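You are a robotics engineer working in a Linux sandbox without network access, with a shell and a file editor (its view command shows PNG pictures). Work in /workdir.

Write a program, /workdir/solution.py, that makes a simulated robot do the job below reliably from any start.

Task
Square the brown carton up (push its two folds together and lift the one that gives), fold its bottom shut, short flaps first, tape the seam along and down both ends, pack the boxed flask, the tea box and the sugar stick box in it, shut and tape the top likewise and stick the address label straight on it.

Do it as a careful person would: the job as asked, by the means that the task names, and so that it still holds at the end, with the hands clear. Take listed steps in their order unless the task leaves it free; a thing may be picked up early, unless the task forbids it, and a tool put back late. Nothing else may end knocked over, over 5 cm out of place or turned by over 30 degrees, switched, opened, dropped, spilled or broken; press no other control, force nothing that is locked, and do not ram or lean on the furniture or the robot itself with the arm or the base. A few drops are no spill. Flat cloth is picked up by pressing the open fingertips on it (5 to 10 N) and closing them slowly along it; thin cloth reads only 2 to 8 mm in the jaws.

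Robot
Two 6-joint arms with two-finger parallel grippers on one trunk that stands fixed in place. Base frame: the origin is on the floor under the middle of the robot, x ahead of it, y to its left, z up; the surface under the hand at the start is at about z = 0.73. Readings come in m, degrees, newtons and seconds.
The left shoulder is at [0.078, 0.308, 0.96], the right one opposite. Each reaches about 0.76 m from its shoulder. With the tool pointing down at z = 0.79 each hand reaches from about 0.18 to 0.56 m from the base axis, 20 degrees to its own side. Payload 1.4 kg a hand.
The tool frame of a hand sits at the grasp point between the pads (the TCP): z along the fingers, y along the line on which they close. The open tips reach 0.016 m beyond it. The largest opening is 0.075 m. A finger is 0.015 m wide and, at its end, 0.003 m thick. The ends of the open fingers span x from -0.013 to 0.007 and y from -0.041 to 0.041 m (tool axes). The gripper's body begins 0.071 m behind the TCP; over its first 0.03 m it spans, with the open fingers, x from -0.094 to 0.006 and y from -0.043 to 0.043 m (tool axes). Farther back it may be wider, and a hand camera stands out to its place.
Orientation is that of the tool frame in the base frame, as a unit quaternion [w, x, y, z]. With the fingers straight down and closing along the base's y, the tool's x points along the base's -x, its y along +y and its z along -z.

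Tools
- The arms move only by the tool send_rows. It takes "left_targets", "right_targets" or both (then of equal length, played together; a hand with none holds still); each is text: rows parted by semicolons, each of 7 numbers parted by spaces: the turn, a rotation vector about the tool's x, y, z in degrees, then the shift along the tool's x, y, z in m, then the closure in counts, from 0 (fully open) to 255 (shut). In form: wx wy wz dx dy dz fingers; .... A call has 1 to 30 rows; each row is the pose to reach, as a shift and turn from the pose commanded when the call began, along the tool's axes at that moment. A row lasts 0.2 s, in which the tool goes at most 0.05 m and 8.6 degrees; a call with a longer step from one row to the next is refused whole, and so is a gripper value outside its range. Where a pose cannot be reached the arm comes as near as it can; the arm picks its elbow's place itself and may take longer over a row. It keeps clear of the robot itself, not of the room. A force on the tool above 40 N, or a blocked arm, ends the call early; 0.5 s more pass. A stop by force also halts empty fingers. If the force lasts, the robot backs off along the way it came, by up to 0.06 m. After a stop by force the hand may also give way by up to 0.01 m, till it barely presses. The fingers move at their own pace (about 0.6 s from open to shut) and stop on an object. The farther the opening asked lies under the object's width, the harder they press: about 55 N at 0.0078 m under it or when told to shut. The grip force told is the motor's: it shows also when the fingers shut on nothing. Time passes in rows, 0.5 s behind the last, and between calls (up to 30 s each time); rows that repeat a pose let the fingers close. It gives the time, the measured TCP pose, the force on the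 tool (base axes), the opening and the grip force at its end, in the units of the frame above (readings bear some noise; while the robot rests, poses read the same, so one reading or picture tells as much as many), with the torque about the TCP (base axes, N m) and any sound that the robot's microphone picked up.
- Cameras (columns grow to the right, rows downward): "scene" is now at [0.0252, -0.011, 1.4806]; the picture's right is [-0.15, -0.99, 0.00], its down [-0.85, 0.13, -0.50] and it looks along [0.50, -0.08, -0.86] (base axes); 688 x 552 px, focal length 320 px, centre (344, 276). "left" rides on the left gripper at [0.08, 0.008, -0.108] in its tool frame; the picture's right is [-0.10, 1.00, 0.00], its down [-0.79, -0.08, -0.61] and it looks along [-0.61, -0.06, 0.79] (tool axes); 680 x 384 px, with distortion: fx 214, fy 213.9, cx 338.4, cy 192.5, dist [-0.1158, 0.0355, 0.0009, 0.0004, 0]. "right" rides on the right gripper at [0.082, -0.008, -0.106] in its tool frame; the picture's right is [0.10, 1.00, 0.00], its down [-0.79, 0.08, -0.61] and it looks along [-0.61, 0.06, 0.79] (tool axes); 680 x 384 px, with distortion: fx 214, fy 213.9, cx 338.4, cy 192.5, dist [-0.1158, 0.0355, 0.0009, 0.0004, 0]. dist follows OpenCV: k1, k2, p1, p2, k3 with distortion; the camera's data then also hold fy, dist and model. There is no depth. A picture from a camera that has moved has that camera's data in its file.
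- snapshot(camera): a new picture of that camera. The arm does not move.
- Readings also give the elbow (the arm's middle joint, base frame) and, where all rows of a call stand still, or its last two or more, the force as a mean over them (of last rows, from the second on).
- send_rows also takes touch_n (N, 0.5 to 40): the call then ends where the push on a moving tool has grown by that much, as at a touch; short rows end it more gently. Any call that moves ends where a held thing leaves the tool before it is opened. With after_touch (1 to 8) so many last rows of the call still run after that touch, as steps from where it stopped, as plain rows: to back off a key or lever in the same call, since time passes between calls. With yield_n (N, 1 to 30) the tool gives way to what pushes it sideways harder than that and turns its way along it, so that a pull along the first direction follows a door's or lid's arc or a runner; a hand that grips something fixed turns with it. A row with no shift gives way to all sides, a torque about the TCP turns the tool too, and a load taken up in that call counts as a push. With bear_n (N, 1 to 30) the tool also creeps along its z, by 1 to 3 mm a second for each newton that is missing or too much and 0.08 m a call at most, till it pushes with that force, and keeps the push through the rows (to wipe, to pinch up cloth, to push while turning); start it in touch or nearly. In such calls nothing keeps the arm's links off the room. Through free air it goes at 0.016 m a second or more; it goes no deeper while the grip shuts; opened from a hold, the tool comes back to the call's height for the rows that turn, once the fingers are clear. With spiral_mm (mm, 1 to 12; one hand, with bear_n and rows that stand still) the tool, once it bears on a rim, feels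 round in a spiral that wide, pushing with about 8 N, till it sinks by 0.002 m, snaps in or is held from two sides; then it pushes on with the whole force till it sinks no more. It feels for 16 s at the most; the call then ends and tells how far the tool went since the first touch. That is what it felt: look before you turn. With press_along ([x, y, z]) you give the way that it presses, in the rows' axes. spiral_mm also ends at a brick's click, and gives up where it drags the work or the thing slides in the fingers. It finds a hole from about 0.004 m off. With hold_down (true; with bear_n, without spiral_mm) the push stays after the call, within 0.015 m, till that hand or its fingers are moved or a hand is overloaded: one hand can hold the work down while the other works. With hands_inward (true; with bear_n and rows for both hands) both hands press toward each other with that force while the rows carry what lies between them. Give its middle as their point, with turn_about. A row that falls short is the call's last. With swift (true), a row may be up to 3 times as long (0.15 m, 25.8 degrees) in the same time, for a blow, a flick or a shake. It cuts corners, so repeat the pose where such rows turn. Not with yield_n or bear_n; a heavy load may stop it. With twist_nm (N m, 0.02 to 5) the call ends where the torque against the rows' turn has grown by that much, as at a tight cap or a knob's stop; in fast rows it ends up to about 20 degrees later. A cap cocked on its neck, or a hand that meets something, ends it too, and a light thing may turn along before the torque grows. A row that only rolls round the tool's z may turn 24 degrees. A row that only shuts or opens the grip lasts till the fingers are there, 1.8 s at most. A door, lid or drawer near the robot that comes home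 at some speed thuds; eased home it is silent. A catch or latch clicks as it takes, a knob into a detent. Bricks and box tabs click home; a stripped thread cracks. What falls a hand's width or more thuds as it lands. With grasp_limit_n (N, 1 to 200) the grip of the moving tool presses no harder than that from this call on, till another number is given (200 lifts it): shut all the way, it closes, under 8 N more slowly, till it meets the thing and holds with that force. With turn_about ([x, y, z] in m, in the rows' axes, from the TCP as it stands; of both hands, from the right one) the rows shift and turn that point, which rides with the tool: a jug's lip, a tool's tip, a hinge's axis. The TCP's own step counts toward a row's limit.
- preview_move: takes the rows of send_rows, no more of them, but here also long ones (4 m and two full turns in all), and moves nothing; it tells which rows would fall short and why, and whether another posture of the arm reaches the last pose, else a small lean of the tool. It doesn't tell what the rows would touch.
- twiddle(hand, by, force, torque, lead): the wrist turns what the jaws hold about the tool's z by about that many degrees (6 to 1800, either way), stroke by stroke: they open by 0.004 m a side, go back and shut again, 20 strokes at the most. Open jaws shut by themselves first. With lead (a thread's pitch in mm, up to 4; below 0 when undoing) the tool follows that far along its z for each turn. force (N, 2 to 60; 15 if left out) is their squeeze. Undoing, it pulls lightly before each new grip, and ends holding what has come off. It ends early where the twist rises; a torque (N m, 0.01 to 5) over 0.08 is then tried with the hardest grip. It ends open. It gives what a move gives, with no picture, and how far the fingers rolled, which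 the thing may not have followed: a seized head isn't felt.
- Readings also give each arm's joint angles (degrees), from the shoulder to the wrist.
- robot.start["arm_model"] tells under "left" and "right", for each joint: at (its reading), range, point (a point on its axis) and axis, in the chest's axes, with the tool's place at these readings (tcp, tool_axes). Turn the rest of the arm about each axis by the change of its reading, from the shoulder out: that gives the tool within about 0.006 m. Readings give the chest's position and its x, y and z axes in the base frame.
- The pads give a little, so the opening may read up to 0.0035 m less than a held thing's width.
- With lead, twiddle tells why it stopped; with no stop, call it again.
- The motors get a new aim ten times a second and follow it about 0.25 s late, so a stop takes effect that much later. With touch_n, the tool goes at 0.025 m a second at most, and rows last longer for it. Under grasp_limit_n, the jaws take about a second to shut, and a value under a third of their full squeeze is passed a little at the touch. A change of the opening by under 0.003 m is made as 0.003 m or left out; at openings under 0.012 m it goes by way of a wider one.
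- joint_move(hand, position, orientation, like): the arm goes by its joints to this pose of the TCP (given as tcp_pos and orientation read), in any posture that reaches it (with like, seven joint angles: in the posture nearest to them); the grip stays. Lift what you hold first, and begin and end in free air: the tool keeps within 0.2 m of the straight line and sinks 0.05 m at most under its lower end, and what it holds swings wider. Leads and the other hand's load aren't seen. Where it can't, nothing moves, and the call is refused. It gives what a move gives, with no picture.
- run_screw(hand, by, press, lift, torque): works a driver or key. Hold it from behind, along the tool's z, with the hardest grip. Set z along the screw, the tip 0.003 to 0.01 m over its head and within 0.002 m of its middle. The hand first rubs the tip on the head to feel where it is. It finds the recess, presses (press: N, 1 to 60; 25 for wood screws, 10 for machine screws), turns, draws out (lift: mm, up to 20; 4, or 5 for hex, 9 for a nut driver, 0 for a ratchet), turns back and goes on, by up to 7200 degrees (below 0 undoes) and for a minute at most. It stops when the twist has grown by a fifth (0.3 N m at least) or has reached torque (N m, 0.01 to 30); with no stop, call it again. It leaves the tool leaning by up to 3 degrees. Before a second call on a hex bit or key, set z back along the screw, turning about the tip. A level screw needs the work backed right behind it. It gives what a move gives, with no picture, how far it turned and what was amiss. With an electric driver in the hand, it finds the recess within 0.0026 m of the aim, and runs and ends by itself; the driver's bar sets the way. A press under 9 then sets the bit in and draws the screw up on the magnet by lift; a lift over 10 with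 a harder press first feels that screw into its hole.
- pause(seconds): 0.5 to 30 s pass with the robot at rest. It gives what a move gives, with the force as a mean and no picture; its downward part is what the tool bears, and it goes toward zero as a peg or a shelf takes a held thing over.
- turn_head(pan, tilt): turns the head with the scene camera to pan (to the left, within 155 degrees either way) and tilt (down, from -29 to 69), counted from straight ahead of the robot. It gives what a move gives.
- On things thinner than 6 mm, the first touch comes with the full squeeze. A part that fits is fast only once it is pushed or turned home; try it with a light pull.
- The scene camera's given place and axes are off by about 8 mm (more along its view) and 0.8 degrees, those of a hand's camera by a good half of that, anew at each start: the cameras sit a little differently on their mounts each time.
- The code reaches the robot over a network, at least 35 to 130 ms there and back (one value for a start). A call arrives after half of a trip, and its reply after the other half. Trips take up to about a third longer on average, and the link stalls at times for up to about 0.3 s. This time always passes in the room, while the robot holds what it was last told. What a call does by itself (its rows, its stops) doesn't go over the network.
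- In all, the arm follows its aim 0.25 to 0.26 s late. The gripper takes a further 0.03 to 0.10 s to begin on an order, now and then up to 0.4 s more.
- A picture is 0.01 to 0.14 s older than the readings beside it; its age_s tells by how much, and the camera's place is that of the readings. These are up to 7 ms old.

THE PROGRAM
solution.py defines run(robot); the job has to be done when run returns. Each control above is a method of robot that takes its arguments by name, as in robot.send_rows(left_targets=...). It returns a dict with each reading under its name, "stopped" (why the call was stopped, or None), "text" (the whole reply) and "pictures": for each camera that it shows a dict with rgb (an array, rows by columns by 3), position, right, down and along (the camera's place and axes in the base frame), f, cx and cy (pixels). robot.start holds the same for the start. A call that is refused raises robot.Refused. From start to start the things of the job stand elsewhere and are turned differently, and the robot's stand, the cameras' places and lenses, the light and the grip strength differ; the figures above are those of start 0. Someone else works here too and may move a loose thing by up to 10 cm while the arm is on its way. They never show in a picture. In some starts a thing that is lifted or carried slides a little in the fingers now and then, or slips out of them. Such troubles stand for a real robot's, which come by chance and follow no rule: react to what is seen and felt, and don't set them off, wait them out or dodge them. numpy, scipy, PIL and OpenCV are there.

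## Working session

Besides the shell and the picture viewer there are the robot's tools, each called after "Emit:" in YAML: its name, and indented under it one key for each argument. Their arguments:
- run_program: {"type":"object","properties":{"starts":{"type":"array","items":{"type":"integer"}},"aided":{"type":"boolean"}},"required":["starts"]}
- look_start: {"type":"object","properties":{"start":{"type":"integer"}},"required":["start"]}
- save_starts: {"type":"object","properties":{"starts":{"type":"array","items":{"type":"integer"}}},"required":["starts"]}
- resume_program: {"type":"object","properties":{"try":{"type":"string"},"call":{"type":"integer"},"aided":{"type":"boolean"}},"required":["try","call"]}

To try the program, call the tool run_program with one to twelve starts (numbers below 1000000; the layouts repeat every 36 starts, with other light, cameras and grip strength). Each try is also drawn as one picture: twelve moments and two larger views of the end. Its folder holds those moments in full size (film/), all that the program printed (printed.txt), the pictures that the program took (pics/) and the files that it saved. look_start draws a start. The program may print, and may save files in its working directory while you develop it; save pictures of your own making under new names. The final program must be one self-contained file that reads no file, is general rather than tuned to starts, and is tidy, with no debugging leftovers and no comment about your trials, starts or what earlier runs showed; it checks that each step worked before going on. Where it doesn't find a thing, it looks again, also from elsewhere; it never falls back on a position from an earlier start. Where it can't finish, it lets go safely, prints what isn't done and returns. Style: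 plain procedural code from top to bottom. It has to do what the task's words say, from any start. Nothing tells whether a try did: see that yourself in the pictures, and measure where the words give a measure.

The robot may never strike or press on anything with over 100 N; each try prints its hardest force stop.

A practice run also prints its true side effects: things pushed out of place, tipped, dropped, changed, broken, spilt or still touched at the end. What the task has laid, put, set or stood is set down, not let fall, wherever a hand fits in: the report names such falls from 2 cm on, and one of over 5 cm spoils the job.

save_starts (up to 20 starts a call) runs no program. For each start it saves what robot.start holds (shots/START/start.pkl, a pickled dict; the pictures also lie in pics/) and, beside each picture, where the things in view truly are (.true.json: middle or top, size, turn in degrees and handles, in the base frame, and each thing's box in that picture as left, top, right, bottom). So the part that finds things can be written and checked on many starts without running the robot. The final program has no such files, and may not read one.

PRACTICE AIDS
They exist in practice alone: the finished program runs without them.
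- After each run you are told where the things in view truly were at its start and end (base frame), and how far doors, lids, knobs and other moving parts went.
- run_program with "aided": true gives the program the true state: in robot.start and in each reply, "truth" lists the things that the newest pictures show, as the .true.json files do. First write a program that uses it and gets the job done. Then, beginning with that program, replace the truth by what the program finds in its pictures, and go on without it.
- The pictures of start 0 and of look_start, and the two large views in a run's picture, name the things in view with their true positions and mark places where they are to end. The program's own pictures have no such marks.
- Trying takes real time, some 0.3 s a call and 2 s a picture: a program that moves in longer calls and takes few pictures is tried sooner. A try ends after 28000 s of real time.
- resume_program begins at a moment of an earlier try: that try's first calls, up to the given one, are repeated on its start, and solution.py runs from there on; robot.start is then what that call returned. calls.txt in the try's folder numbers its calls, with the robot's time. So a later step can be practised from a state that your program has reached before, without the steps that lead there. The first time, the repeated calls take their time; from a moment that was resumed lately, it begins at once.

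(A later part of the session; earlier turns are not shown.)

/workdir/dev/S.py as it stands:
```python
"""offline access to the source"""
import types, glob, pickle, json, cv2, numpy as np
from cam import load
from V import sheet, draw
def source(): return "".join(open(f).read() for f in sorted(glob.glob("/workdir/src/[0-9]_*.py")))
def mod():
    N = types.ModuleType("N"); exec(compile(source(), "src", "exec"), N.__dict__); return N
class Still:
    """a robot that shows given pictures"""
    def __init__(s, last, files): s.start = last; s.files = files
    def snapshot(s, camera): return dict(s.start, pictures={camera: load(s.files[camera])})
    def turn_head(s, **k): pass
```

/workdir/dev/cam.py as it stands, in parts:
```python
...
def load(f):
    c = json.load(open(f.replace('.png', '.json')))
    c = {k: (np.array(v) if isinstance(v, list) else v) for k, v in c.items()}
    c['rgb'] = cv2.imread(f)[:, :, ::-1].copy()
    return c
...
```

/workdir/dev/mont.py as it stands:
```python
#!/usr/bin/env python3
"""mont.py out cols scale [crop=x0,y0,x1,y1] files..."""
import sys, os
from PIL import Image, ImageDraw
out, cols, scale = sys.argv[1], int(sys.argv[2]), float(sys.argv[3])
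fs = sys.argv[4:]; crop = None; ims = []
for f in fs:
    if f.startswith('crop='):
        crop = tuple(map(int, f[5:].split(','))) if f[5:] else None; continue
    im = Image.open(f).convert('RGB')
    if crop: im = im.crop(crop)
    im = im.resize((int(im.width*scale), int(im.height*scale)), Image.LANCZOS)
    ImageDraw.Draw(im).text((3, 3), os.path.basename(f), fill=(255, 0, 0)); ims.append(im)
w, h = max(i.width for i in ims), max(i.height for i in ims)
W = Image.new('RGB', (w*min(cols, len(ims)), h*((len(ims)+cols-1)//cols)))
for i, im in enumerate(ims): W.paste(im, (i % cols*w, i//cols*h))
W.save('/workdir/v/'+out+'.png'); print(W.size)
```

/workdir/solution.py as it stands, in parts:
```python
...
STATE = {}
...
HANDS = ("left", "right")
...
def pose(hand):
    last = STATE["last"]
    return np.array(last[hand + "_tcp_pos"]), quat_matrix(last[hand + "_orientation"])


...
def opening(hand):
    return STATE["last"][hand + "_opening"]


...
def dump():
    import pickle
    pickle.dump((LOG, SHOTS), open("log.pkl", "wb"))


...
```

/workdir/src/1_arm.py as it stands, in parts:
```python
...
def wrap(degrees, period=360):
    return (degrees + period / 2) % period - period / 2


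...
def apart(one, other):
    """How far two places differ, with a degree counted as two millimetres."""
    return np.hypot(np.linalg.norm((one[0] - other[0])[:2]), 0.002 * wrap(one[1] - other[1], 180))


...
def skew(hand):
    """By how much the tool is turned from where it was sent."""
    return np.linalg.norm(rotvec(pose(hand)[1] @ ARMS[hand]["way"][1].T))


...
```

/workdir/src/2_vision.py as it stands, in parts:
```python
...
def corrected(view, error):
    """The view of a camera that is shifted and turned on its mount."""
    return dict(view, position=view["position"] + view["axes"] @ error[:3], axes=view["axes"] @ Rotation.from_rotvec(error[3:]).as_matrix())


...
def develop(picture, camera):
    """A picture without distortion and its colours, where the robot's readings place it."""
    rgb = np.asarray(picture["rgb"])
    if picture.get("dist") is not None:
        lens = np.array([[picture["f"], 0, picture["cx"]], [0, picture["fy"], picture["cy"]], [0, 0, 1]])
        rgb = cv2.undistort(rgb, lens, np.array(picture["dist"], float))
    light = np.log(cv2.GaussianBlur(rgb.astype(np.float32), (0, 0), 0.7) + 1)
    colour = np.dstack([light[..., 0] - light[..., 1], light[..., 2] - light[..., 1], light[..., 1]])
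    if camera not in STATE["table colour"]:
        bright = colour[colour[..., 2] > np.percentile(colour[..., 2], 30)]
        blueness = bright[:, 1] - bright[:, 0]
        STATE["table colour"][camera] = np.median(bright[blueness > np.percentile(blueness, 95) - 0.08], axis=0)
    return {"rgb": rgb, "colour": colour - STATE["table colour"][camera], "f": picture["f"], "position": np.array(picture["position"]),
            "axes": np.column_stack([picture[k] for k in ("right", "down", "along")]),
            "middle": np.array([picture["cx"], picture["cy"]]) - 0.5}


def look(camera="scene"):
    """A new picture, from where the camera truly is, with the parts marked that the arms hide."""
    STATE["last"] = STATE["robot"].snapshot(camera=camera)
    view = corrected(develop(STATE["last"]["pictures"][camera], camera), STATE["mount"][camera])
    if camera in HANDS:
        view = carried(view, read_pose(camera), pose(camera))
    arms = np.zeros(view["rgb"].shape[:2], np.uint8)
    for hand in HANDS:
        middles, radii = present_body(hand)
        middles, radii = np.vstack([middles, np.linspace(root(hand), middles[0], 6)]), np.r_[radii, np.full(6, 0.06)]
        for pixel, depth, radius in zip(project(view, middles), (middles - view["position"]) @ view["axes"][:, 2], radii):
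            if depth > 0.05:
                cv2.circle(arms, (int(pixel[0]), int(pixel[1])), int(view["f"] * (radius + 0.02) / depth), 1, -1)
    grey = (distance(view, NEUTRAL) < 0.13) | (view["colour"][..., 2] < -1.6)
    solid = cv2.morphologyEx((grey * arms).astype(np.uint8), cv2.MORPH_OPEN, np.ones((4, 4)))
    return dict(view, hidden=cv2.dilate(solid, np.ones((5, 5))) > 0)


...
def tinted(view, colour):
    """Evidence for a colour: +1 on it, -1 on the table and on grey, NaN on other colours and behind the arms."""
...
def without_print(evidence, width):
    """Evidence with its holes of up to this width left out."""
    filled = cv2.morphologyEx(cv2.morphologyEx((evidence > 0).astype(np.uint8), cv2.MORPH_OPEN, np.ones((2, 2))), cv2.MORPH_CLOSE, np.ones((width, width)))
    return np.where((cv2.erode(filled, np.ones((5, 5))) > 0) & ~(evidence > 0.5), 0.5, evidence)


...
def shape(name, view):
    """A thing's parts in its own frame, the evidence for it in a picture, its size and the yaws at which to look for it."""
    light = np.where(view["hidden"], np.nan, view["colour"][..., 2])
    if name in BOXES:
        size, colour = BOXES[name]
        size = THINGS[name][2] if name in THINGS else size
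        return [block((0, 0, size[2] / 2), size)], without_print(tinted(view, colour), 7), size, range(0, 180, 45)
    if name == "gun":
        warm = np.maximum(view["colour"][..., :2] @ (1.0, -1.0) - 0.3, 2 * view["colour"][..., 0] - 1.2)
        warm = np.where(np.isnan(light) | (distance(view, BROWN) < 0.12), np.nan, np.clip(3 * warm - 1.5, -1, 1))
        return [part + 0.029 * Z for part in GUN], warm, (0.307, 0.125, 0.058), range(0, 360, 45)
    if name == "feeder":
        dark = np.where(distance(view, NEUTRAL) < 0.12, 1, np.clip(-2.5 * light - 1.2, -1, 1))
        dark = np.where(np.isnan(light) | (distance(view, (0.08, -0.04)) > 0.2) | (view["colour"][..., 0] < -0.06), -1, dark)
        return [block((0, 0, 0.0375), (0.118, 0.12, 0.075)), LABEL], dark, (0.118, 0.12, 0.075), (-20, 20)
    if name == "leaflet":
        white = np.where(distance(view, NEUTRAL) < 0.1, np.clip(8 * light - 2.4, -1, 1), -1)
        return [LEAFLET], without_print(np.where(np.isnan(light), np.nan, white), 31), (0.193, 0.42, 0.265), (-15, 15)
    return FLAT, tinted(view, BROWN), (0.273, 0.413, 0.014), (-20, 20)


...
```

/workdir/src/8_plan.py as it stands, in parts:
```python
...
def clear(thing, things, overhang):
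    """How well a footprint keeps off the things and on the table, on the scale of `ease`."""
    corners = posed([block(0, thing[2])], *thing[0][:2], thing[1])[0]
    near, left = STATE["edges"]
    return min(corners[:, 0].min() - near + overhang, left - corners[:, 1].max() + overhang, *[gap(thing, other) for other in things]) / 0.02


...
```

```bash
cd /workdir; cat > dev/overlay.py <<'EOF'


# ================================================================ debug overlay
import sys, os, pickle, time, traceback, base64, zlib
DBG = {"calls": 0, "truth": {}, "told": {}, "ang": "", "n": 0}
LOGF = open("log.txt", "w")
os.makedirs("dbg", exist_ok=True)
NAMES = {"boxed flask": "flask", "tea box": "tea", "sugar stick box": "sugar", "red tape gun": "gun", "label feeder": "feeder", "address label": "label",
         "brown carton": "C", "brown carton inside": "in"}


def log(*words):
    LOGF.write(("%d %.0fs " % (DBG["calls"], STATE["last"]["time_s"] if "last" in STATE else 0)) + " ".join(str(w) for w in words).replace(", ", ",") + "\n")
    LOGF.flush()


def mm(v):
    return (np.asarray(v) * 1000).round().astype(int).tolist()


class Spy:
    def __init__(s, robot):
        s.robot, s.start, s.Refused = robot, robot.start, robot.Refused
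        s.note(robot.start)

    def note(s, r):
        for t in r.get("truth", []) or []:
            DBG["truth"][NAMES.get(t["name"], t["name"].replace("brown carton ", ""))] = dict(t, call=DBG["calls"])

    def __getattr__(s, name):
        def call(**k):
            DBG["calls"] += 1
            r = getattr(s.robot, name)(**k)
            s.note(r)
            if r.get("heard"):
                DBG["heard"] = DBG.get("heard", "") + " " + str(r["heard"])
            if name == "snapshot":
                DBG["pic"] = r["pictures"][k["camera"]]
                if KEEP:
                    cv2.imwrite("dbg/%03d_%s_%s.jpg" % (DBG["calls"], k["camera"], DBG.get("tag") or where().split(":")[0]), np.asarray(DBG["pic"]["rgb"])[:, :, ::-1], [1, 92])
            return r
        return call


def where():
    f = sys._getframe(1)
    while f.f_code.co_name in ("move", "both", "travel", "rest", "roll", "follow", "call", "look", "logged", "snap", "survey", "find_carton", "find") and f.f_back:
        f = f.f_back
    return "%s:%d" % (f.f_code.co_name, f.f_lineno)


def changes():
    s, T = "", DBG["truth"]
    for n, t in T.items():
        if "now" in t or t["call"] != DBG["calls"] or (n == "C" and "in" in T and T["in"]["call"] == DBG["calls"] and STATE["form"] in RIM):
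            continue
        v = np.r_[np.array(t.get("centre", t.get("top"))) * 1000, t.get("yaw", 0), t.get("tilt", 0)]
        if n == "in" and STATE["form"] not in RIM:
            continue
        if n in DBG["told"] and np.abs(v - DBG["told"][n]).max() > 3.5:
            s += " %s=%s" % (n, v.round().astype(int).tolist())
        if n not in DBG["told"] or np.abs(v - DBG["told"][n]).max() > 3.5:
            DBG["told"][n] = v
    for n, t in sorted(T.items()):
        if "now" in t and n not in ("back wall", "right wall") and t["call"] == DBG["calls"]:
            k = ("k" if "back" in n else n[0]) + n.split()[1][0]
            if abs(t["now"] - DBG["told"].get(k, 0)) > 2.5:
                DBG["told"][k] = t["now"]
                s += " %s=%d" % (k, t["now"])
    return s


def snap(camera="scene", tag=None):
    DBG["tag"] = tag
    STATE["robot"].snapshot(camera=camera)
    DBG["tag"] = None


_follow = follow


def follow(paths, **k):
    at, trouble = where(), None
    if sys._getframe(2).f_code.co_name == "travel":
        at += "T"
    try:
        _follow(paths, **k)
    except Trouble as e:
        trouble = e
    s = at
    for h in HANDS:
        if h in paths or ARMS[h]["way"][3].any():
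            s += " |%s%s e%s r%.0f F%s o%.1f" % (h[0].upper(), mm(pose(h)[0]) if h in paths else "", mm(lag(h)), skew(h), np.round(STATE["last"][h + "_wrist_force"]).astype(int).tolist(), 1000 * opening(h))
    log(s, "|" + changes(), DBG.pop("heard", ""), "STOP %s" % trouble if trouble else "")
    if trouble or at.split(":")[0] in SNAP:
        snap("scene", at.replace(":", "_"))
    if trouble:
        raise trouble


_find = find


def find(name, view):
    seen = _find(name, view)
    t, s = DBG["truth"].get(name), ""
    if seen:
        s = "%s %.0f" % (mm(THINGS[name][0][:2]), THINGS[name][1])
    if seen and t and t["call"] == DBG["calls"]:
        s += " err %s %.0f" % (mm(THINGS[name][0][:2] - t["centre"][:2]), wrap(THINGS[name][1] - t["yaw"] - 90 * (name in ("feeder", "leaflet")), 180))
    DBG["finds"] = DBG.get("finds", "") + " [%s %.2f %s]" % (name, STATE["match"][name], s)
    if sys._getframe(1).f_code.co_name not in ("survey", "<listcomp>"):
        log("  find", DBG.pop("finds"))
    return seen


_survey = survey


def survey(*needed):
    try:
        return _survey(*needed)
    finally:
        log("  survey", DBG.pop("finds", ""), changes())


_find_carton = find_carton


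def find_carton(*a, **k):
    try:
        return _find_carton(*a, **k)
    finally:
        c, t, s = THINGS["carton"], DBG["truth"].get("in"), ""
        if t and t["call"] == DBG["calls"]:
            top = np.array(t["top"][:2])
            s = "err %s %.0f" % (mm(c[0][:2] - top), wrap(c[1] - t["yaw"] - 90, 180)) if STATE["form"] in RIM else "in %s %.0f" % (mm(t["top"]), t["yaw"])
        log("  carton", where(), STATE["form"], "%.2f" % STATE["match"].get("carton", 0), mm(c[0][:2]), "%.0f" % c[1], "shear %.0f" % STATE.get("shear", 0), STATE["folds"].round().astype(int).tolist(), s, changes())


_make_plan = make_plan


def make_plan(*a):
    STATE["scores"], t = [], time.time()
    zones = _make_plan(*a)
    log("  plan", " ".join("%.1f" % v for v in STATE["scores"]), *["%s=%s%d" % (n, mm(p[0][:2]), p[1]) for n, p in PLAN.items()], "%.1fs" % (time.time() - t))
    return zones


_calibrate_arm = calibrate_arm


def calibrate_arm(hand, *a):
    try:
        _calibrate_arm(hand, *a)
    finally:
        log("  calib", hand, STATE["match"].get(hand), ARMS[hand]["offset"].round(1).tolist(), mm(ARMS[hand]["shift"]), mm(STATE["mount"][hand]))


_check = check


def check(worked, complaint):
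    if not worked:
        log("TROUBLE", where(), complaint)
        snap("scene", "trouble")
    _check(worked, complaint)


class Done(Exception):
    pass


def checkpoint(name, extra=None):
    state = {k: v for k, v in STATE.items() if k not in ("robot", "last")}
    pickle.dump((state, ARMS, THINGS, PLAN, extra), open("dbg/ck_%d.pkl" % DBG["calls"], "wb"))
    log("=====", name, "real %.0fs" % (time.time() - T0))


def logged(number, name, step):
    def logged():
        if number > UNTIL:
            raise Done()
        checkpoint("%d %s" % (number, name), number)
        step()
    return logged


STEPS = [(name, logged(number, name, step)) for number, (name, step) in enumerate(STEPS)]
_run, _begin, T0 = run, begin, time.time()


def begin(robot):
    _begin(robot)
    STATE["match"] = {}
    if RESUME:
        state, arms, things, plan, number = pickle.loads(zlib.decompress(base64.b64decode(RESUME[1])))
        DBG["calls"] = RESUME[0]
        THINGS.clear()
        STATE.update(state), ARMS.update(arms), THINGS.update(things), PLAN.update(plan)
        del STEPS[:number]


def run(robot):
    try:
        if "experiment" in globals():
            robot = Spy(robot)
            begin(robot)
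            experiment(robot)
        else:
            _run(Spy(robot))
    except Done:
        pass
    except Exception:
        log(traceback.format_exc())
        print(traceback.format_exc()[-600:])
    log("END real %.0fs" % (time.time() - T0))
EOF
cat > dev/mk.py <<'EOF'
#!/usr/bin/env python3
"""mk.py [until=N] [snap=f1,f2] [resume=RUN:CALL] [ex=file] [clean] -> solution.py"""
import sys, glob, base64, zlib, py_compile
a = dict(x.split("=", 1) if "=" in x else (x, 1) for x in sys.argv[1:])
s = "".join(open(f).read() for f in sorted(glob.glob("/workdir/src/[0-9]_*.py")))
if "clean" not in a:
    res = None
    if "resume" in a:
        run, call = a["resume"].split(":")
        res = (int(call), base64.b64encode(zlib.compress(open(f"/workdir/runs/{run}/dbg/ck_{call}.pkl", "rb").read())).decode())
    s += "\nUNTIL, SNAP, KEEP, RESUME = %d, %r, True, %r\n" % (int(a.get("until", 99)), a.get("snap", "").split(","), res)
    s += open("/workdir/dev/overlay.py").read()
    if "ex" in a: s += open("/workdir/dev/" + a["ex"]).read()
open("/workdir/solution.py", "w").write(s); py_compile.compile("/workdir/solution.py", doraise=True)
EOF
chmod +x dev/mk.py; dev/mk.py until=1 snap=pop_open
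```

```text
(no output)
```

Emit:
run_program:
  starts: [22]
  aided: true

```text
start 22: the program crashed; ended at 7 s after 4 calls; force stops 0; side effects: none; picture: runs/085_start22/film.png
truly, at the start (base frame, m): brown carton middle [0.445, -0.163, 0.732], turned -85.0 degrees; boxed flask middle [0.38, 0.192, 0.757], turned -95.0 degrees; brown carton inside top [0.401, -0.167, 0.818], turned -85.0 degrees; tea box middle [0.498, 0.166, 0.751], turned -114.0 degrees; sugar stick box middle [0.627, 0.003, 0.747], turned 144.0 degrees; address label middle [0.614, 0.207, 0.805], turned -104.0 degrees; brown carton left bottom flap middle [0.353, -0.136, 0.739], turned to 0.0 degrees (shut 90.0, open 0.0); brown carton front bottom flap middle [0.352, -0.171, 0.732], turned to 0.0 degrees (shut 90.0, open 0.0); brown carton left wall middle [0.442, -0.128, 0.739], turned to 2.0 degrees (shut 90.0, open 0.0); brown carton back bottom flap middle [0.366, -0.34, 0.742], turned to 0.0 degrees (shut 90.0, open 0.0); brown carton left top flap middle [0.532, -0.12, 0.739], turned to 0.0 degrees (shut 90.0, open 0.0); brown carton back wall middle [0.459, -0.332, 0.742], turned to 178.0 degrees (shut 90.0, open 0.0); brown carton front top flap middle [0.539, -0.155, 0.732], turned to 0.0 degrees (shut 90.0, open 0.0); brown carton back top flap middle [0.553, -0.324, 0.742], turned to 0.0 degrees (shut 90.0, open 0.0)
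truly, at the end (base frame, m): brown carton middle [0.445, -0.163, 0.732], turned -85.0 degrees; boxed flask middle [0.38, 0.192, 0.757], turned -95.0 degrees; brown carton inside top [0.401, -0.167, 0.818], turned -85.0 degrees; tea box middle [0.498, 0.166, 0.751], turned -114.0 degrees; sugar stick box middle [0.627, 0.003, 0.747], turned 144.0 degrees; address label middle [0.614, 0.207, 0.805], turned -104.0 degrees; brown carton right bottom flap middle [0.373, -0.375, 0.735], turned to -0.0 degrees (shut 90.0, open 0.0); brown carton back bottom flap middle [0.366, -0.34, 0.742], turned to 0.0 degrees (shut 90.0, open 0.0); red tape gun middle [0.531, -0.549, 0.759], turned 14.0 degrees; brown carton back wall middle [0.459, -0.332, 0.742], turned to 178.0 degrees (shut 90.0, open 0.0)
truly, parts that move: brown carton left bottom flap turns from 90 (shut) to 0 (open) degrees: 0 at the start, 0 to 0 on the way, 0 at the end; brown carton front bottom flap turns from 90 (shut) to 0 (open) degrees: 0 at the start, 0 to 0 on the way, 0 at the end; brown carton left wall turns from 90 (shut) to 0 (open) degrees: 2 at the start, 2 to 2 on the way, 2 at the end; brown carton back bottom flap turns from 90 (shut) to 0 (open) degrees: 0 at the start, 0 to 0 on the way, 0 at the end; brown carton left top flap turns from 90 (shut) to 0 (open) degrees: 0 at the start, 0 to 0 on the way, 0 at the end; brown carton back wall turns from 90 (shut) to 0 (open) degrees: 178 at the start, 178 to 178 on the way, 178 at the end; brown carton front top flap turns from 90 (shut) to 0 (open) degrees: 0 at the start, 0 to 0 on the way, 0 at the end; brown carton back top flap turns from 90 (shut) to 0 (open) degrees: 0 at the start, 0 to 0 on the way, 0 at the end
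Traceback (most recent call last):
  File "solution.py", line 1877, in run
    _run(Spy(robot))
    ~~~~^^^^^^^^^^^^
  File "solution.py", line 1653, in run
    step()
    ~~~~^^
  File "solution.py", line 1851, in logged
    step()
    ~~~~^^
  File "solution.py", line 777, in get_bearings
    calibrate_scene()
    ~~~~~~~~~~~~~~~^^
  File "solution.py", line 724, in calibrate_scene
    view = look()
  File "solution.py", line 446, in look
    middles, radii = present_body(hand)
                     ~~~~~~~~~~~~^^^^^^
  File "solution.py", line 286, in present_body
    return body(hand, joints(hand), opening(hand), ARMS[hand]["held"])
                      ~~~~~~^^^^^^
  File "solution.py", line 171, in joints
    p, R = read_pose(hand)
           ~~~~~~~~~^^^^^^
  File "solution.py", line 166, in read_pose
    w, x, y, z = STATE["last"][hand + "_orientation"]
                 ~~~~~~~~~~~~~^^^^^^^^^^^^^^^^^^^^^^^
KeyError: 'left_orientation'

During handling of the above exception, another exception occurred:

Traceback (most recent call last):
  File "solution.py", line 1881, in run
    log(traceback.format_exc())
    ~~~^^^^^^^^^^^^^^^^^^^^^^^^
  File "solution.py", line 1678, in log
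    LOGF.write(("%d %.0fs " % (DBG["calls"], STATE["last"]["time_s"] if "last" in STATE else 0)) + " ".join(str(w) for w in words).replace(", ", ",") + "\n")
                                             ~~~~~~~~~~~~~^^^^^^^^^^
KeyError: 'time_s'
```

```bash
cd /workdir; python - <<'EOF'
import re
f='src/2_vision.py'; s=open(f).read()
s=s.replace('''    STATE["last"] = STATE["robot"].snapshot(camera=camera)
    view = corrected(develop(STATE["last"]["pictures"][camera], camera), STATE["mount"][camera])''','''    picture = STATE["robot"].snapshot(camera=camera)["pictures"][camera]
    view = corrected(develop(picture, camera), STATE["mount"][camera])''')
open(f,'w').write(s)
EOF
dev/mk.py until=1 snap=pop_open
```

```text
(no output)
```

Emit:
run_program:
  starts: [22]
  aided: true

```text
start 22: the program ran to its end; ended at 206 s after 106 calls; force stops 0; side effects: none; picture: runs/086_start22/film.png
truly, at the start (base frame, m): brown carton middle [0.445, -0.163, 0.732], turned -85.0 degrees; boxed flask middle [0.38, 0.192, 0.757], turned -95.0 degrees; brown carton inside top [0.401, -0.167, 0.818], turned -85.0 degrees; tea box middle [0.498, 0.166, 0.751], turned -114.0 degrees; sugar stick box middle [0.627, 0.003, 0.747], turned 144.0 degrees; address label middle [0.614, 0.207, 0.805], turned -104.0 degrees; brown carton left bottom flap middle [0.353, -0.136, 0.739], turned to 0.0 degrees (shut 90.0, open 0.0); brown carton front bottom flap middle [0.352, -0.171, 0.732], turned to 0.0 degrees (shut 90.0, open 0.0); brown carton left wall middle [0.442, -0.128, 0.739], turned to 2.0 degrees (shut 90.0, open 0.0); brown carton back bottom flap middle [0.366, -0.34, 0.742], turned to 0.0 degrees (shut 90.0, open 0.0); brown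 carton left top flap middle [0.532, -0.12, 0.739], turned to 0.0 degrees (shut 90.0, open 0.0); brown carton back wall middle [0.459, -0.332, 0.742], turned to 178.0 degrees (shut 90.0, open 0.0); brown carton front top flap middle [0.539, -0.155, 0.732], turned to 0.0 degrees (shut 90.0, open 0.0); brown carton back top flap middle [0.553, -0.324, 0.742], turned to 0.0 degrees (shut 90.0, open 0.0)
truly, at the end (base frame, m): brown carton middle [0.445, -0.163, 0.732], turned -85.0 degrees; boxed flask middle [0.38, 0.192, 0.757], turned -95.0 degrees; brown carton inside top [0.401, -0.167, 0.818], turned -85.0 degrees; tea box middle [0.49, 0.272, 0.751], turned -83.0 degrees; sugar stick box middle [0.586, 0.391, 0.747], turned 170.0 degrees; address label middle [0.614, 0.207, 0.805], turned -104.0 degrees; brown carton right bottom flap middle [0.373, -0.375, 0.735], turned to -0.0 degrees (shut 90.0, open 0.0); brown carton back bottom flap middle [0.366, -0.34, 0.742], turned to 0.0 degrees (shut 90.0, open 0.0); red tape gun middle [0.531, -0.549, 0.759], turned 14.0 degrees; brown carton back wall middle [0.459, -0.332, 0.742], turned to 178.0 degrees (shut 90.0, open 0.0)
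truly, parts that move: brown carton left bottom flap turns from 90 (shut) to 0 (open) degrees: 0 at the start, 0 to 0 on the way, 0 at the end; brown carton front bottom flap turns from 90 (shut) to 0 (open) degrees: 0 at the start, 0 to 0 on the way, 0 at the end; brown carton left wall turns from 90 (shut) to 0 (open) degrees: 2 at the start, 2 to 2 on the way, 2 at the end; brown carton back bottom flap turns from 90 (shut) to 0 (open) degrees: 0 at the start, 0 to 0 on the way, 0 at the end; brown carton left top flap turns from 90 (shut) to 0 (open) degrees: 0 at the start, 0 to 0 on the way, 0 at the end; brown carton back wall turns from 90 (shut) to 0 (open) degrees: 178 at the start, 178 to 178 on the way, 178 at the end; brown carton front top flap turns from 90 (shut) to 0 (open) degrees: 0 at the start, 0 to 0 on the way, 0 at the end; brown carton back top flap turns from 90 (shut) to 0 (open) degrees: 0 at the start, 0 to 0 on the way, 0 at the end
squaring the carton: the flask isn't where it was
squaring the carton: the flask isn't where it was
squaring the carton: the flask isn't where it was
squaring the carton: the flask isn't where it was
Not done: squaring the carton, standing the carton bottom up, laying the gun ready, folding the bottom's short flaps, shutting and taping the bottom, laying the carton on its end, standing the carton upright, packing the flask, packing the tea, packing the sugar, folding the top's short flaps, shutting and taping the top, putting the gun back, sticking the label on
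```

```bash
cd /workdir; cut -c1-330 runs/086_start22/log.txt
```

```text
0 0s ===== 0 finding the things real 0s
1 2s get_bearings:775T |L[200,560,1018] e[0,0,-2] r1 F[0,-3,-2] o75.0 |  
2 5s get_bearings:775T |R[203,-560,1019] e[3,0,-1] r0 F[1,0,0] o75.0 |  
5 5s   survey  [feeder 0.70 [635,200] -10] [flask 0.74 [378,193] 85 err [-2,1] -0] [flat 0.86 [447,-248] 5] [gun 0.81 [529,-544] 14 err [-2,5] -0] [leaflet 0.83 [852,-126] 7] [sugar 0.79 [625,3] 144 err [-2,0] -0] [tea 0.72 [496,166] 66 err [-2,0] -0] 
6 11s take_looks:736T |L[299,122,902] e[-1,2,2] r0 F[1,0,-1] o75.0 |  
8 13s take_looks:736T |L[417,100,880] e[-3,0,0] r0 F[-2,1,0] o75.0 |  
10 16s take_looks:736T |L[398,200,898] e[-2,0,-2] r1 F[-2,0,-1] o75.0 |  
12 20s take_looks:736T |L[420,51,898] e[0,1,-2] r1 F[1,0,-2] o75.0 |  
14 25s take_looks:736T |L[416,48,901] e[-4,-2,1] r1 F[3,1,-1] o75.0 |  
16 29s take_looks:738T |L[202,562,1018] e[2,2,-2] r0 F[2,3,0] o75.0 |  
17 29s   survey  [feeder 0.70 [634,201] -12] [flask 0.74 [378,193] 85 err [-2,1] -0] [flat 0.86 [447,-248] 5] [gun 0.81 [529,-543] 15 err [-2,6] 1] [leaflet 0.82 [855,-126] 7] [sugar 0.79 [625,3] 144 err [-2,0] -0] [tea 0.72 [496,167] 66 err [-2,1] -0] 
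17 29s   calib left 1189 [0.4,-0.0,0.7,-0.1,0.9,-5.6] [1,-5,7] [1,-3,0,0,4,0]
18 33s take_looks:736T |R[301,-302,902] e[1,-2,2] r0 F[1,-1,0] o75.0 |  
20 35s take_looks:736T |R[421,-251,885] e[1,-1,5] r0 F[1,0,1] o75.0 |  
22 37s take_looks:736T |R[399,-448,902] e[-1,2,2] r0 F[-4,2,-1] o75.0 |  
24 38s take_looks:736T |R[430,-281,880] e[0,-1,0] r1 F[4,-2,0] o75.0 |  
26 41s take_looks:736T |R[421,-219,899] e[1,1,-1] r1 F[2,-1,-1] o75.0 |  
28 46s take_looks:738T |R[202,-561,1018] e[2,-1,-2] r1 F[1,-1,1] o75.0 |  
29 46s   survey  [feeder 0.69 [633,201] -13] [flask 0.74 [378,193] 85 err [-2,1] -0] [flat 0.86 [447,-248] 5] [gun 0.81 [529,-543] 15 err [-2,6] 1] [leaflet 0.83 [854,-126] 7] [sugar 0.79 [625,3] 144 err [-2,0] -0] [tea 0.72 [496,166] 66 err [-2,0] -0] 
29 46s   calib right 1264 [-0.2,0.2,0.9,0.2,0.9,-1.1] [3,4,4] [-3,-3,4,-6,4,4]
29 46s ===== 1 squaring the carton real 36s
30 46s   survey  [feeder 0.69 [633,201] -12] [flask 0.74 [378,193] 85 err [-2,1] -0] [flat 0.86 [447,-248] 5] [gun 0.81 [529,-543] 14 err [-2,6] 0] [leaflet 0.82 [854,-126] 7] [sugar 0.79 [625,3] 144 err [-2,0] -0] [tea 0.72 [496,166] 66 err [-2,0] -0] 
30 46s   plan 1.0 0.8 0.7 0.6 0.7 0.9 1.0 0.2 gun=[420,-500]65 shut upright=[475,-170]12 tape upright=[510,-90]49 shut bottom up=[415,-130]12 tape bottom up=[490,-90]61 pack=[420,-60]50 on end=[430,-110]0 square=[447,-188]5 6.7s
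31 62s pick_up:833T |L[494,167,829] e[-2,1,1] r0 F[-5,1,0] o75.0 |  
32 62s   find  [tea 0.79 [493,164] -115 err [-5,-2] -1]
33 63s pick_up:836 |L[493,165,811] e[1,1,3] r1 F[2,0,1] o75.0 |  
34 64s pick_up:838 |L[492,163,767] e[-1,-1,-1] r0 F[-5,2,1] o75.0 |  
35 67s pick_up:840 |L[492,163,765] e[-1,-1,-3] r0 F[-2,1,0] o51.0 |  
36 68s pick_up:843 |L[492,163,810] e[-1,0,-8] r1 F[5,-1,-2] o51.0 | tea=[495,168,795,-115,1]  
37 70s put_down:848T |L[490,265,817] e[0,-2,-1] r1 F[2,0,0] o51.0 | tea=[491,269,803,-84,1]  
38 71s put_down:849 |L[491,266,792] e[2,-2,4] r0 F[-1,0,1] o51.0 | tea=[493,269,778,-84,1]  
39 72s put_down:851 |L[488,268,765] e[-1,1,1] r0 F[0,0,2] o51.0 | tea=[491,271,751,-83,1]  
40 73s put_down:855 |L[487,268,766] e[-2,1,-2] r0 F[0,-1,0] o75.0 |  
41 75s put_down:856 |L[488,269,829] e[-2,1,-9] r1 F[-5,0,0] o75.0 |  
42 76s pick_up:833T |L[379,191,838] e[1,-2,-2] r1 F[4,-1,0] o75.0 |  
43 76s   find  [flask 0.46 ]
43 76s TROUBLE check:1831 the flask isn't where it was
45 79s let_go:1627 |L[380,212,912] e[-1,0,-3] r1 F[-4,0,-3] o75.0 |  
46 81s let_go:1627 |R[187,-542,1093] e[1,0,-1] r0 F[-1,3,-2] o75.0 |  
47 86s run:1659T |L[201,559,1019] e[1,-1,-1] r1 F[2,2,2] o75.0 |  
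48 87s run:1659T |R[200,-561,1019] e[0,-1,-1] r1 F[0,-2,2] o75.0 |  
48 87s ===== 1 squaring the carton real 75s
49 87s   survey  [feeder 0.69 [633,201] -12] [flask 0.74 [378,193] -95 err [-2,1] -0] [flat 0.86 [447,-248] 5] [gun 0.81 [529,-543] 14 err [-2,6] 0] [leaflet 0.83 [854,-126] 7] [sugar 0.79 [625,3] 144 err [-2,0] -0] [tea 0.74 [488,272] -83 err [-2,0] -0] 
49 87s   plan 1.0 0.8 0.7 0.6 0.7 0.9 1.0 0.2 gun=[420,-500]65 shut upright=[475,-170]12 tape upright=[510,-90]49 shut bottom up=[415,-130]12 tape bottom up=[490,-90]61 pack=[420,-60]50 on end=[430,-110]0 square=[447,-188]5 6.8s
51 102s pick_up:833T |L[601,18,826] e[0,-3,5] r1 F[1,0,1] o75.0 |  
52 102s   find  [sugar 0.80 [630,2] -36 err [3,-1] -0]
53 103s pick_up:836 |L[603,20,802] e[-3,1,1] r1 F[-7,2,0] o75.0 |  
54 104s pick_up:838 |L[607,18,763] e[1,-2,2] r0 F[-2,0,2] o75.0 |  
55 107s pick_up:840 |L[608,16,763] e[2,-3,2] r1 F[-1,1,1] o44.2 |  
56 109s pick_up:843 |L[606,17,804] e[0,-2,-7] r1 F[0,0,-2] o44.2 | sugar=[623,3,787,144,1]  
57 114s put_down:848T |L[550,373,816] e[1,0,5] r1 F[2,1,0] o44.2 | sugar=[568,359,799,137,2]  
58 115s put_down:849 |L[550,373,784] e[1,0,3] r1 F[-3,-2,2] o44.2 | sugar=[569,360,768,137,1]  
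59 116s put_down:851 |L[551,372,763] e[2,-1,6] r1 F[-4,-2,4] o44.2 | sugar=[571,360,748,138,1]  
60 118s put_down:855 |L[551,372,763] e[2,-1,2] r1 F[-1,1,1] o69.2 |  
61 119s put_down:856 |L[549,371,825] e[0,-2,-6] r1 F[0,1,-1] o69.2 |  
62 122s pick_up:833T |L[378,192,838] e[1,-1,-2] r0 F[5,1,0] o75.0 |  
63 122s   find  [flask 0.47 ]
63 122s TROUBLE check:1831 the flask isn't where it was
65 124s let_go:1627 |L[378,213,911] e[-2,0,-3] r1 F[1,0,-1] o75.0 |  
66 126s let_go:1627 |R[185,-545,1094] e[0,1,0] r0 F[0,2,-3] o75.0 |  
67 131s run:1659T |L[199,558,1018] e[-1,-2,-2] r1 F[2,0,-1] o75.0 |  
68 132s run:1659T |R[199,-559,1019] e[-1,1,-1] r1 F[0,-2,2] o75.0 |  
68 132s ===== 1 squaring the carton real 119s
69 132s   survey  [feeder 0.68 [635,200] -11] [flask 0.74 [378,193] -95 err [-2,1] -0] [flat 0.86 [447,-248] 5] [gun 0.81 [530,-543] 14 err [-1,6] 0] [leaflet 0.83 [855,-126] 7] [sugar 0.83 [570,362] -42 err [-1,2] 0] [tea 0.75 [488,273] -84 err [-2,1] -1] 
69 132s   plan 1.0 0.8 0.7 0.6 0.7 0.9 1.0 0.2 gun=[420,-500]65 shut upright=[475,-170]12 tape upright=[510,-90]49 shut bottom up=[415,-130]12 tape bottom up=[490,-90]61 pack=[420,-60]50 on end=[430,-110]0 square=[447,-188]5 6.5s
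70 143s pick_up:833T |L[571,363,823] e[1,1,2] r0 F[-8,-1,1] o75.0 |  
71 143s   find  [sugar 0.86 [570,354] -42 err [-1,-6] 0]
72 144s pick_up:836 |L[572,356,806] e[2,1,5] r0 F[2,0,0] o75.0 |  
73 145s pick_up:838 |L[570,354,762] e[0,0,1] r0 F[0,1,0] o75.0 |  
74 148s pick_up:840 |L[569,354,759] e[-1,-1,-2] r0 F[3,1,0] o44.5 |  
75 149s pick_up:843 |L[566,354,802] e[-4,0,-9] r1 F[1,0,-2] o44.5 | sugar=[565,358,790,138,1]  
76 151s put_down:848T |L[590,389,814] e[1,-2,3] r1 F[5,0,-1] o44.5 | sugar=[589,389,803,169,1]  
77 152s put_down:849 |L[590,388,784] e[1,-3,3] r1 F[-4,0,0] o44.5 | sugar=[589,390,774,169,1]  
78 153s put_down:851 |L[588,391,758] e[-1,1,1] r0 F[6,1,1] o44.5 | sugar=[587,392,748,170,0]  
79 154s put_down:855 |L[588,392,759] e[-1,1,-2] r0 F[2,0,-2] o69.4 |  
80 156s put_down:856 |L[586,393,821] e[-3,2,-10] r1 F[-5,-2,-2] o69.4 |  
81 159s pick_up:833T |L[377,194,839] e[-1,1,-1] r1 F[4,-1,-2] o75.0 |  
82 159s   find  [flask 0.48 ]
82 159s TROUBLE check:1831 the flask isn't where it was
84 161s let_go:1627 |L[376,215,912] e[-3,1,-4] r1 F[-2,0,-1] o75.0 |  
85 164s let_go:1627 |R[184,-543,1096] e[0,1,1] r0 F[0,3,-4] o75.0 |  
86 168s run:1659T |L[204,560,1017] e[4,0,-3] r1 F[0,-1,-1] o75.0 |  
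87 169s run:1659T |R[202,-562,1020] e[2,-2,0] r1 F[-1,-1,1] o75.0 |  
87 169s ===== 1 squaring the carton real 155s
88 169s   survey  [feeder 0.70 [640,200] -11] [flask 0.73 [378,193] -95 err [-2,1] -0] [flat 0.86 [447,-248] 5] [gun 0.81 [529,-543] 14 err [-2,6] 0] [leaflet 0.83 [853,-126] 7] [sugar 0.75 [586,395] -10 err [-1,3] 0] [tea 0.75 [488,273] -83 err [-2,1] -0] 
88 169s   plan 1.0 0.8 0.7 0.6 0.7 0.9 1.0 0.3 gun=[420,-500]65 shut upright=[475,-170]12 tape upright=[510,-90]49 shut bottom up=[415,-130]12 tape bottom up=[490,-90]61 pack=[420,-60]50 on end=[430,-110]0 square=[487,-128]15 6.6s
89 180s pick_up:833T |L[584,394,823] e[-2,0,2] r0 F[-8,-1,0] o75.0 |  
90 180s   find  [sugar 0.87 [588,389] -10 err [1,-3] -0]
91 181s pick_up:836 |L[588,391,805] e[0,2,4] r0 F[2,0,0] o75.0 |  
92 182s pick_up:838 |L[587,388,761] e[-1,-1,0] r0 F[-8,-1,1] o75.0 |  
93 185s pick_up:840 |L[587,389,757] e[-1,-1,-4] r0 F[2,1,0] o44.2 |  
94 186s pick_up:843 |L[585,388,801] e[-3,-2,-10] r1 F[-1,-1,-2] o44.2 | sugar=[584,391,791,170,1]  
95 187s put_down:848T |L[586,390,806] e[-3,0,-5] r1 F[7,2,-2] o44.2 | sugar=[585,391,796,170,1]  
96 188s put_down:849 |L[591,391,786] e[2,0,5] r0 F[1,0,0] o44.2 | sugar=[591,392,777,170,0]  
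97 190s put_down:851 |L[586,389,757] e[-4,-1,0] r1 F[-8,-2,3] o44.5 | sugar=[586,391,748,170,0]  
98 191s put_down:855 |L[585,391,755] e[-4,0,-6] r1 F[-5,-1,0] o69.2 |  
99 193s put_down:856 |L[586,389,821] e[-3,-1,-10] r1 F[3,1,-1] o69.2 |  
100 196s pick_up:833T |L[380,195,838] e[3,2,-2] r0 F[4,-2,0] o75.0 |  
101 196s   find  [flask 0.47 ]
101 196s TROUBLE check:1831 the flask isn't where it was
103 198s let_go:1627 |L[380,217,912] e[-3,1,-2] r1 F[3,-1,0] o75.0 |  
104 200s let_go:1627 |R[187,-547,1095] e[0,0,-1] r0 F[-1,2,-3] o75.0 |  
105 205s run:1659T |L[202,560,1018] e[2,0,-2] r1 F[1,1,1] o75.0 |  
106 206s run:1659T |R[200,-561,1019] e[0,-1,-1] r0 F[1,-2,2] o75.0 |  
106 206s END real 190s
```

```bash
cd /workdir; python dev/mont.py a 2 1 runs/086_start22/dbg/043_left* runs/086_start22/dbg/032_left* runs/086_start22/dbg/007_left* runs/086_start22/dbg/013_left*; ls runs/086_start22/pics | head -20 | tr '\n' ' '
```

```text
(1360, 768)
000_left.json 000_left.png 000_right.json 000_right.png 000_scene.json 000_scene.png 005_scene.json 005_scene.png 006_scene.json 006_scene.png 008_left.json 008_left.png 011_left.json 011_left.png 013_left.json 013_left.png 016_left.json 016_left.png 018_left.json 018_left.png 
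```

View /workdir/v/a.png

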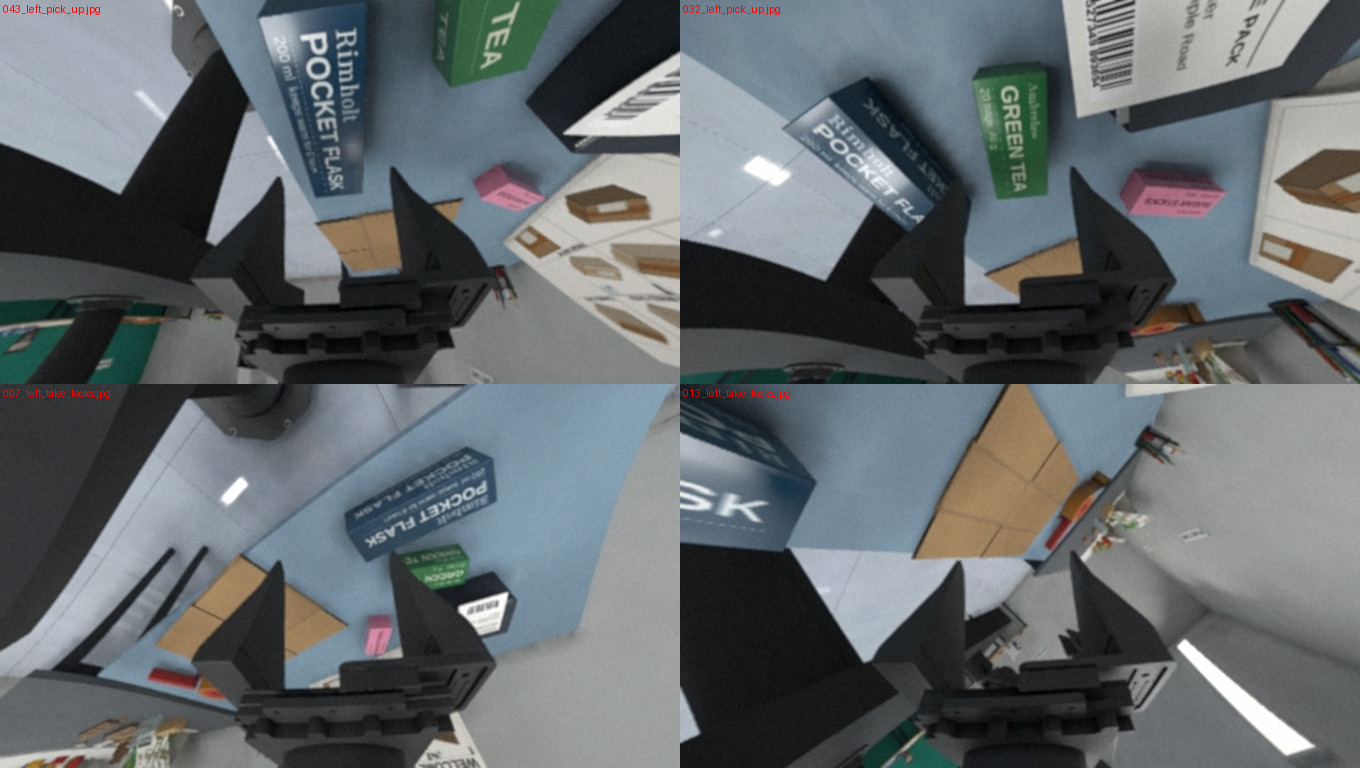

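```bash
cd /workdir; python - <<'EOF'
f='dev/overlay.py'; s=open(f).read()
s=s.replace('''_find = find
''','''_look = look


def look(camera="scene"):
    state = pickle.dumps(({k: v for k, v in STATE.items() if k != "robot"}, ARMS, THINGS, PLAN))
    view = _look(camera)
    picture = dict(DBG["pic"], rgb=cv2.imencode(".png", np.asarray(DBG["pic"]["rgb"]))[1])
    pickle.dump((camera, picture, state, {n: t for n, t in DBG["truth"].items() if t["call"] == DBG["calls"]}), open("dbg/look_%03d.pkl" % DBG["calls"], "wb"))
    return view


_find = find
''',1)
s=s.replace('''"survey", "find_carton", "find") and''','''"survey", "find_carton", "find", "check") and''')
s=s.replace('''    state = pickle.dumps(({k: v for k, v in STATE.items() if k != "robot"}''','''    state = pickle.dumps(({k: dict(v, pictures=None) if k == "last" else v for k, v in STATE.items() if k != "robot"}''')
# shorter survey lines: only changes
s=s.replace('''    DBG["finds"] = DBG.get("finds", "") + " [%s %.2f %s]" % (name, STATE["match"][name], s)
''','''    old = DBG.get("f" + name)
    DBG["f" + name] = THINGS.get(name) if seen else None
    if not seen or old is None or apart(old, THINGS[name]) > 0.008 or sys._getframe(1).f_code.co_name == "pick_up":
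        DBG["finds"] = DBG.get("finds", "") + " [%s %.2f %s]" % (name, STATE["match"][name], s)
''')
s=s.replace('''log("  find", DBG.pop("finds"))''','''log("  find", DBG.pop("finds", ""))''')
open(f,'w').write(s)
f='dev/S.py'; s=open(f).read()
s+='''def replay(N, file):
    camera, picture, state, truth = pickle.load(open(file, "rb")); st, arms, things, plan = pickle.loads(state)
    picture = dict(picture, rgb=cv2.imdecode(picture["rgb"], 1))
    class R:
        def snapshot(s, camera): return {"pictures": {camera: picture}}
    for d, new in ((N.STATE, st), (N.ARMS, arms), (N.THINGS, things), (N.PLAN, plan)): d.clear(); d.update(new)
    N.STATE["robot"] = R(); return camera, truth
'''
open(f,'w').write(s)
f='src/2_vision.py'; s=open(f).read()
s=s.replace('''"middle": np.array([picture["cx"], picture["cy"]]) - 0.5}''','''"middle": np.array([picture["cx"], picture["cy"]]) - 0.5, "print": 7 if camera == "scene" else 31}''')
s=s.replace('''without_print(tinted(view, colour), 7)''','''without_print(tinted(view, colour), view["print"])''')
open(f,'w').write(s)
EOF
cat > dev/lg.py <<'EOF'
#!/usr/bin/env python3
"""lg.py RUN [from [to]] [all] : short view of a log"""
import sys,glob,re
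a=sys.argv[1:]; full="all" in a; a=[x for x in a if x!="all"]
for d in sorted(glob.glob("/workdir/runs/%s*"%a[0])):
    lo,hi=(int(a[1]) if len(a)>1 else 0),(int(a[2]) if len(a)>2 else 9999); print("##",d.split("/")[-1])
    for l in open(d+"/log.txt"):
        m=re.match(r"(\d+) \d+s (.*)",l)
        if not m: print(l.rstrip()[:200]); continue
        n,t=int(m[1]),m[2].rstrip(" |")
        if not lo<=n<=hi or t.strip()=="survey": continue
        if len(a)<2 and not re.search(r"TROUBLE|STOP|=====|END|Traceback",t): continue
        if not full:
            if re.match(r"(take_looks|let_go|pick_up|put_down|get_bearings)",t) and "STOP" not in t and not re.search(r"\| (?!(tea|sugar|flask|gun)=\S+$)\S",t): continue
            if re.match(r"\S+T ",t) and not re.search(r"\| +\S",t): continue
            t=re.sub(r"([LR])\[[^]]*\]",r"\1",t); t=re.sub(r" F\[[^]]*\]","",t)
        print(n,re.sub(" +"," ",t)[:260])
EOF
chmod +x dev/lg.py; dev/mk.py until=2 snap=pop_open
```

```text
(no output)
```

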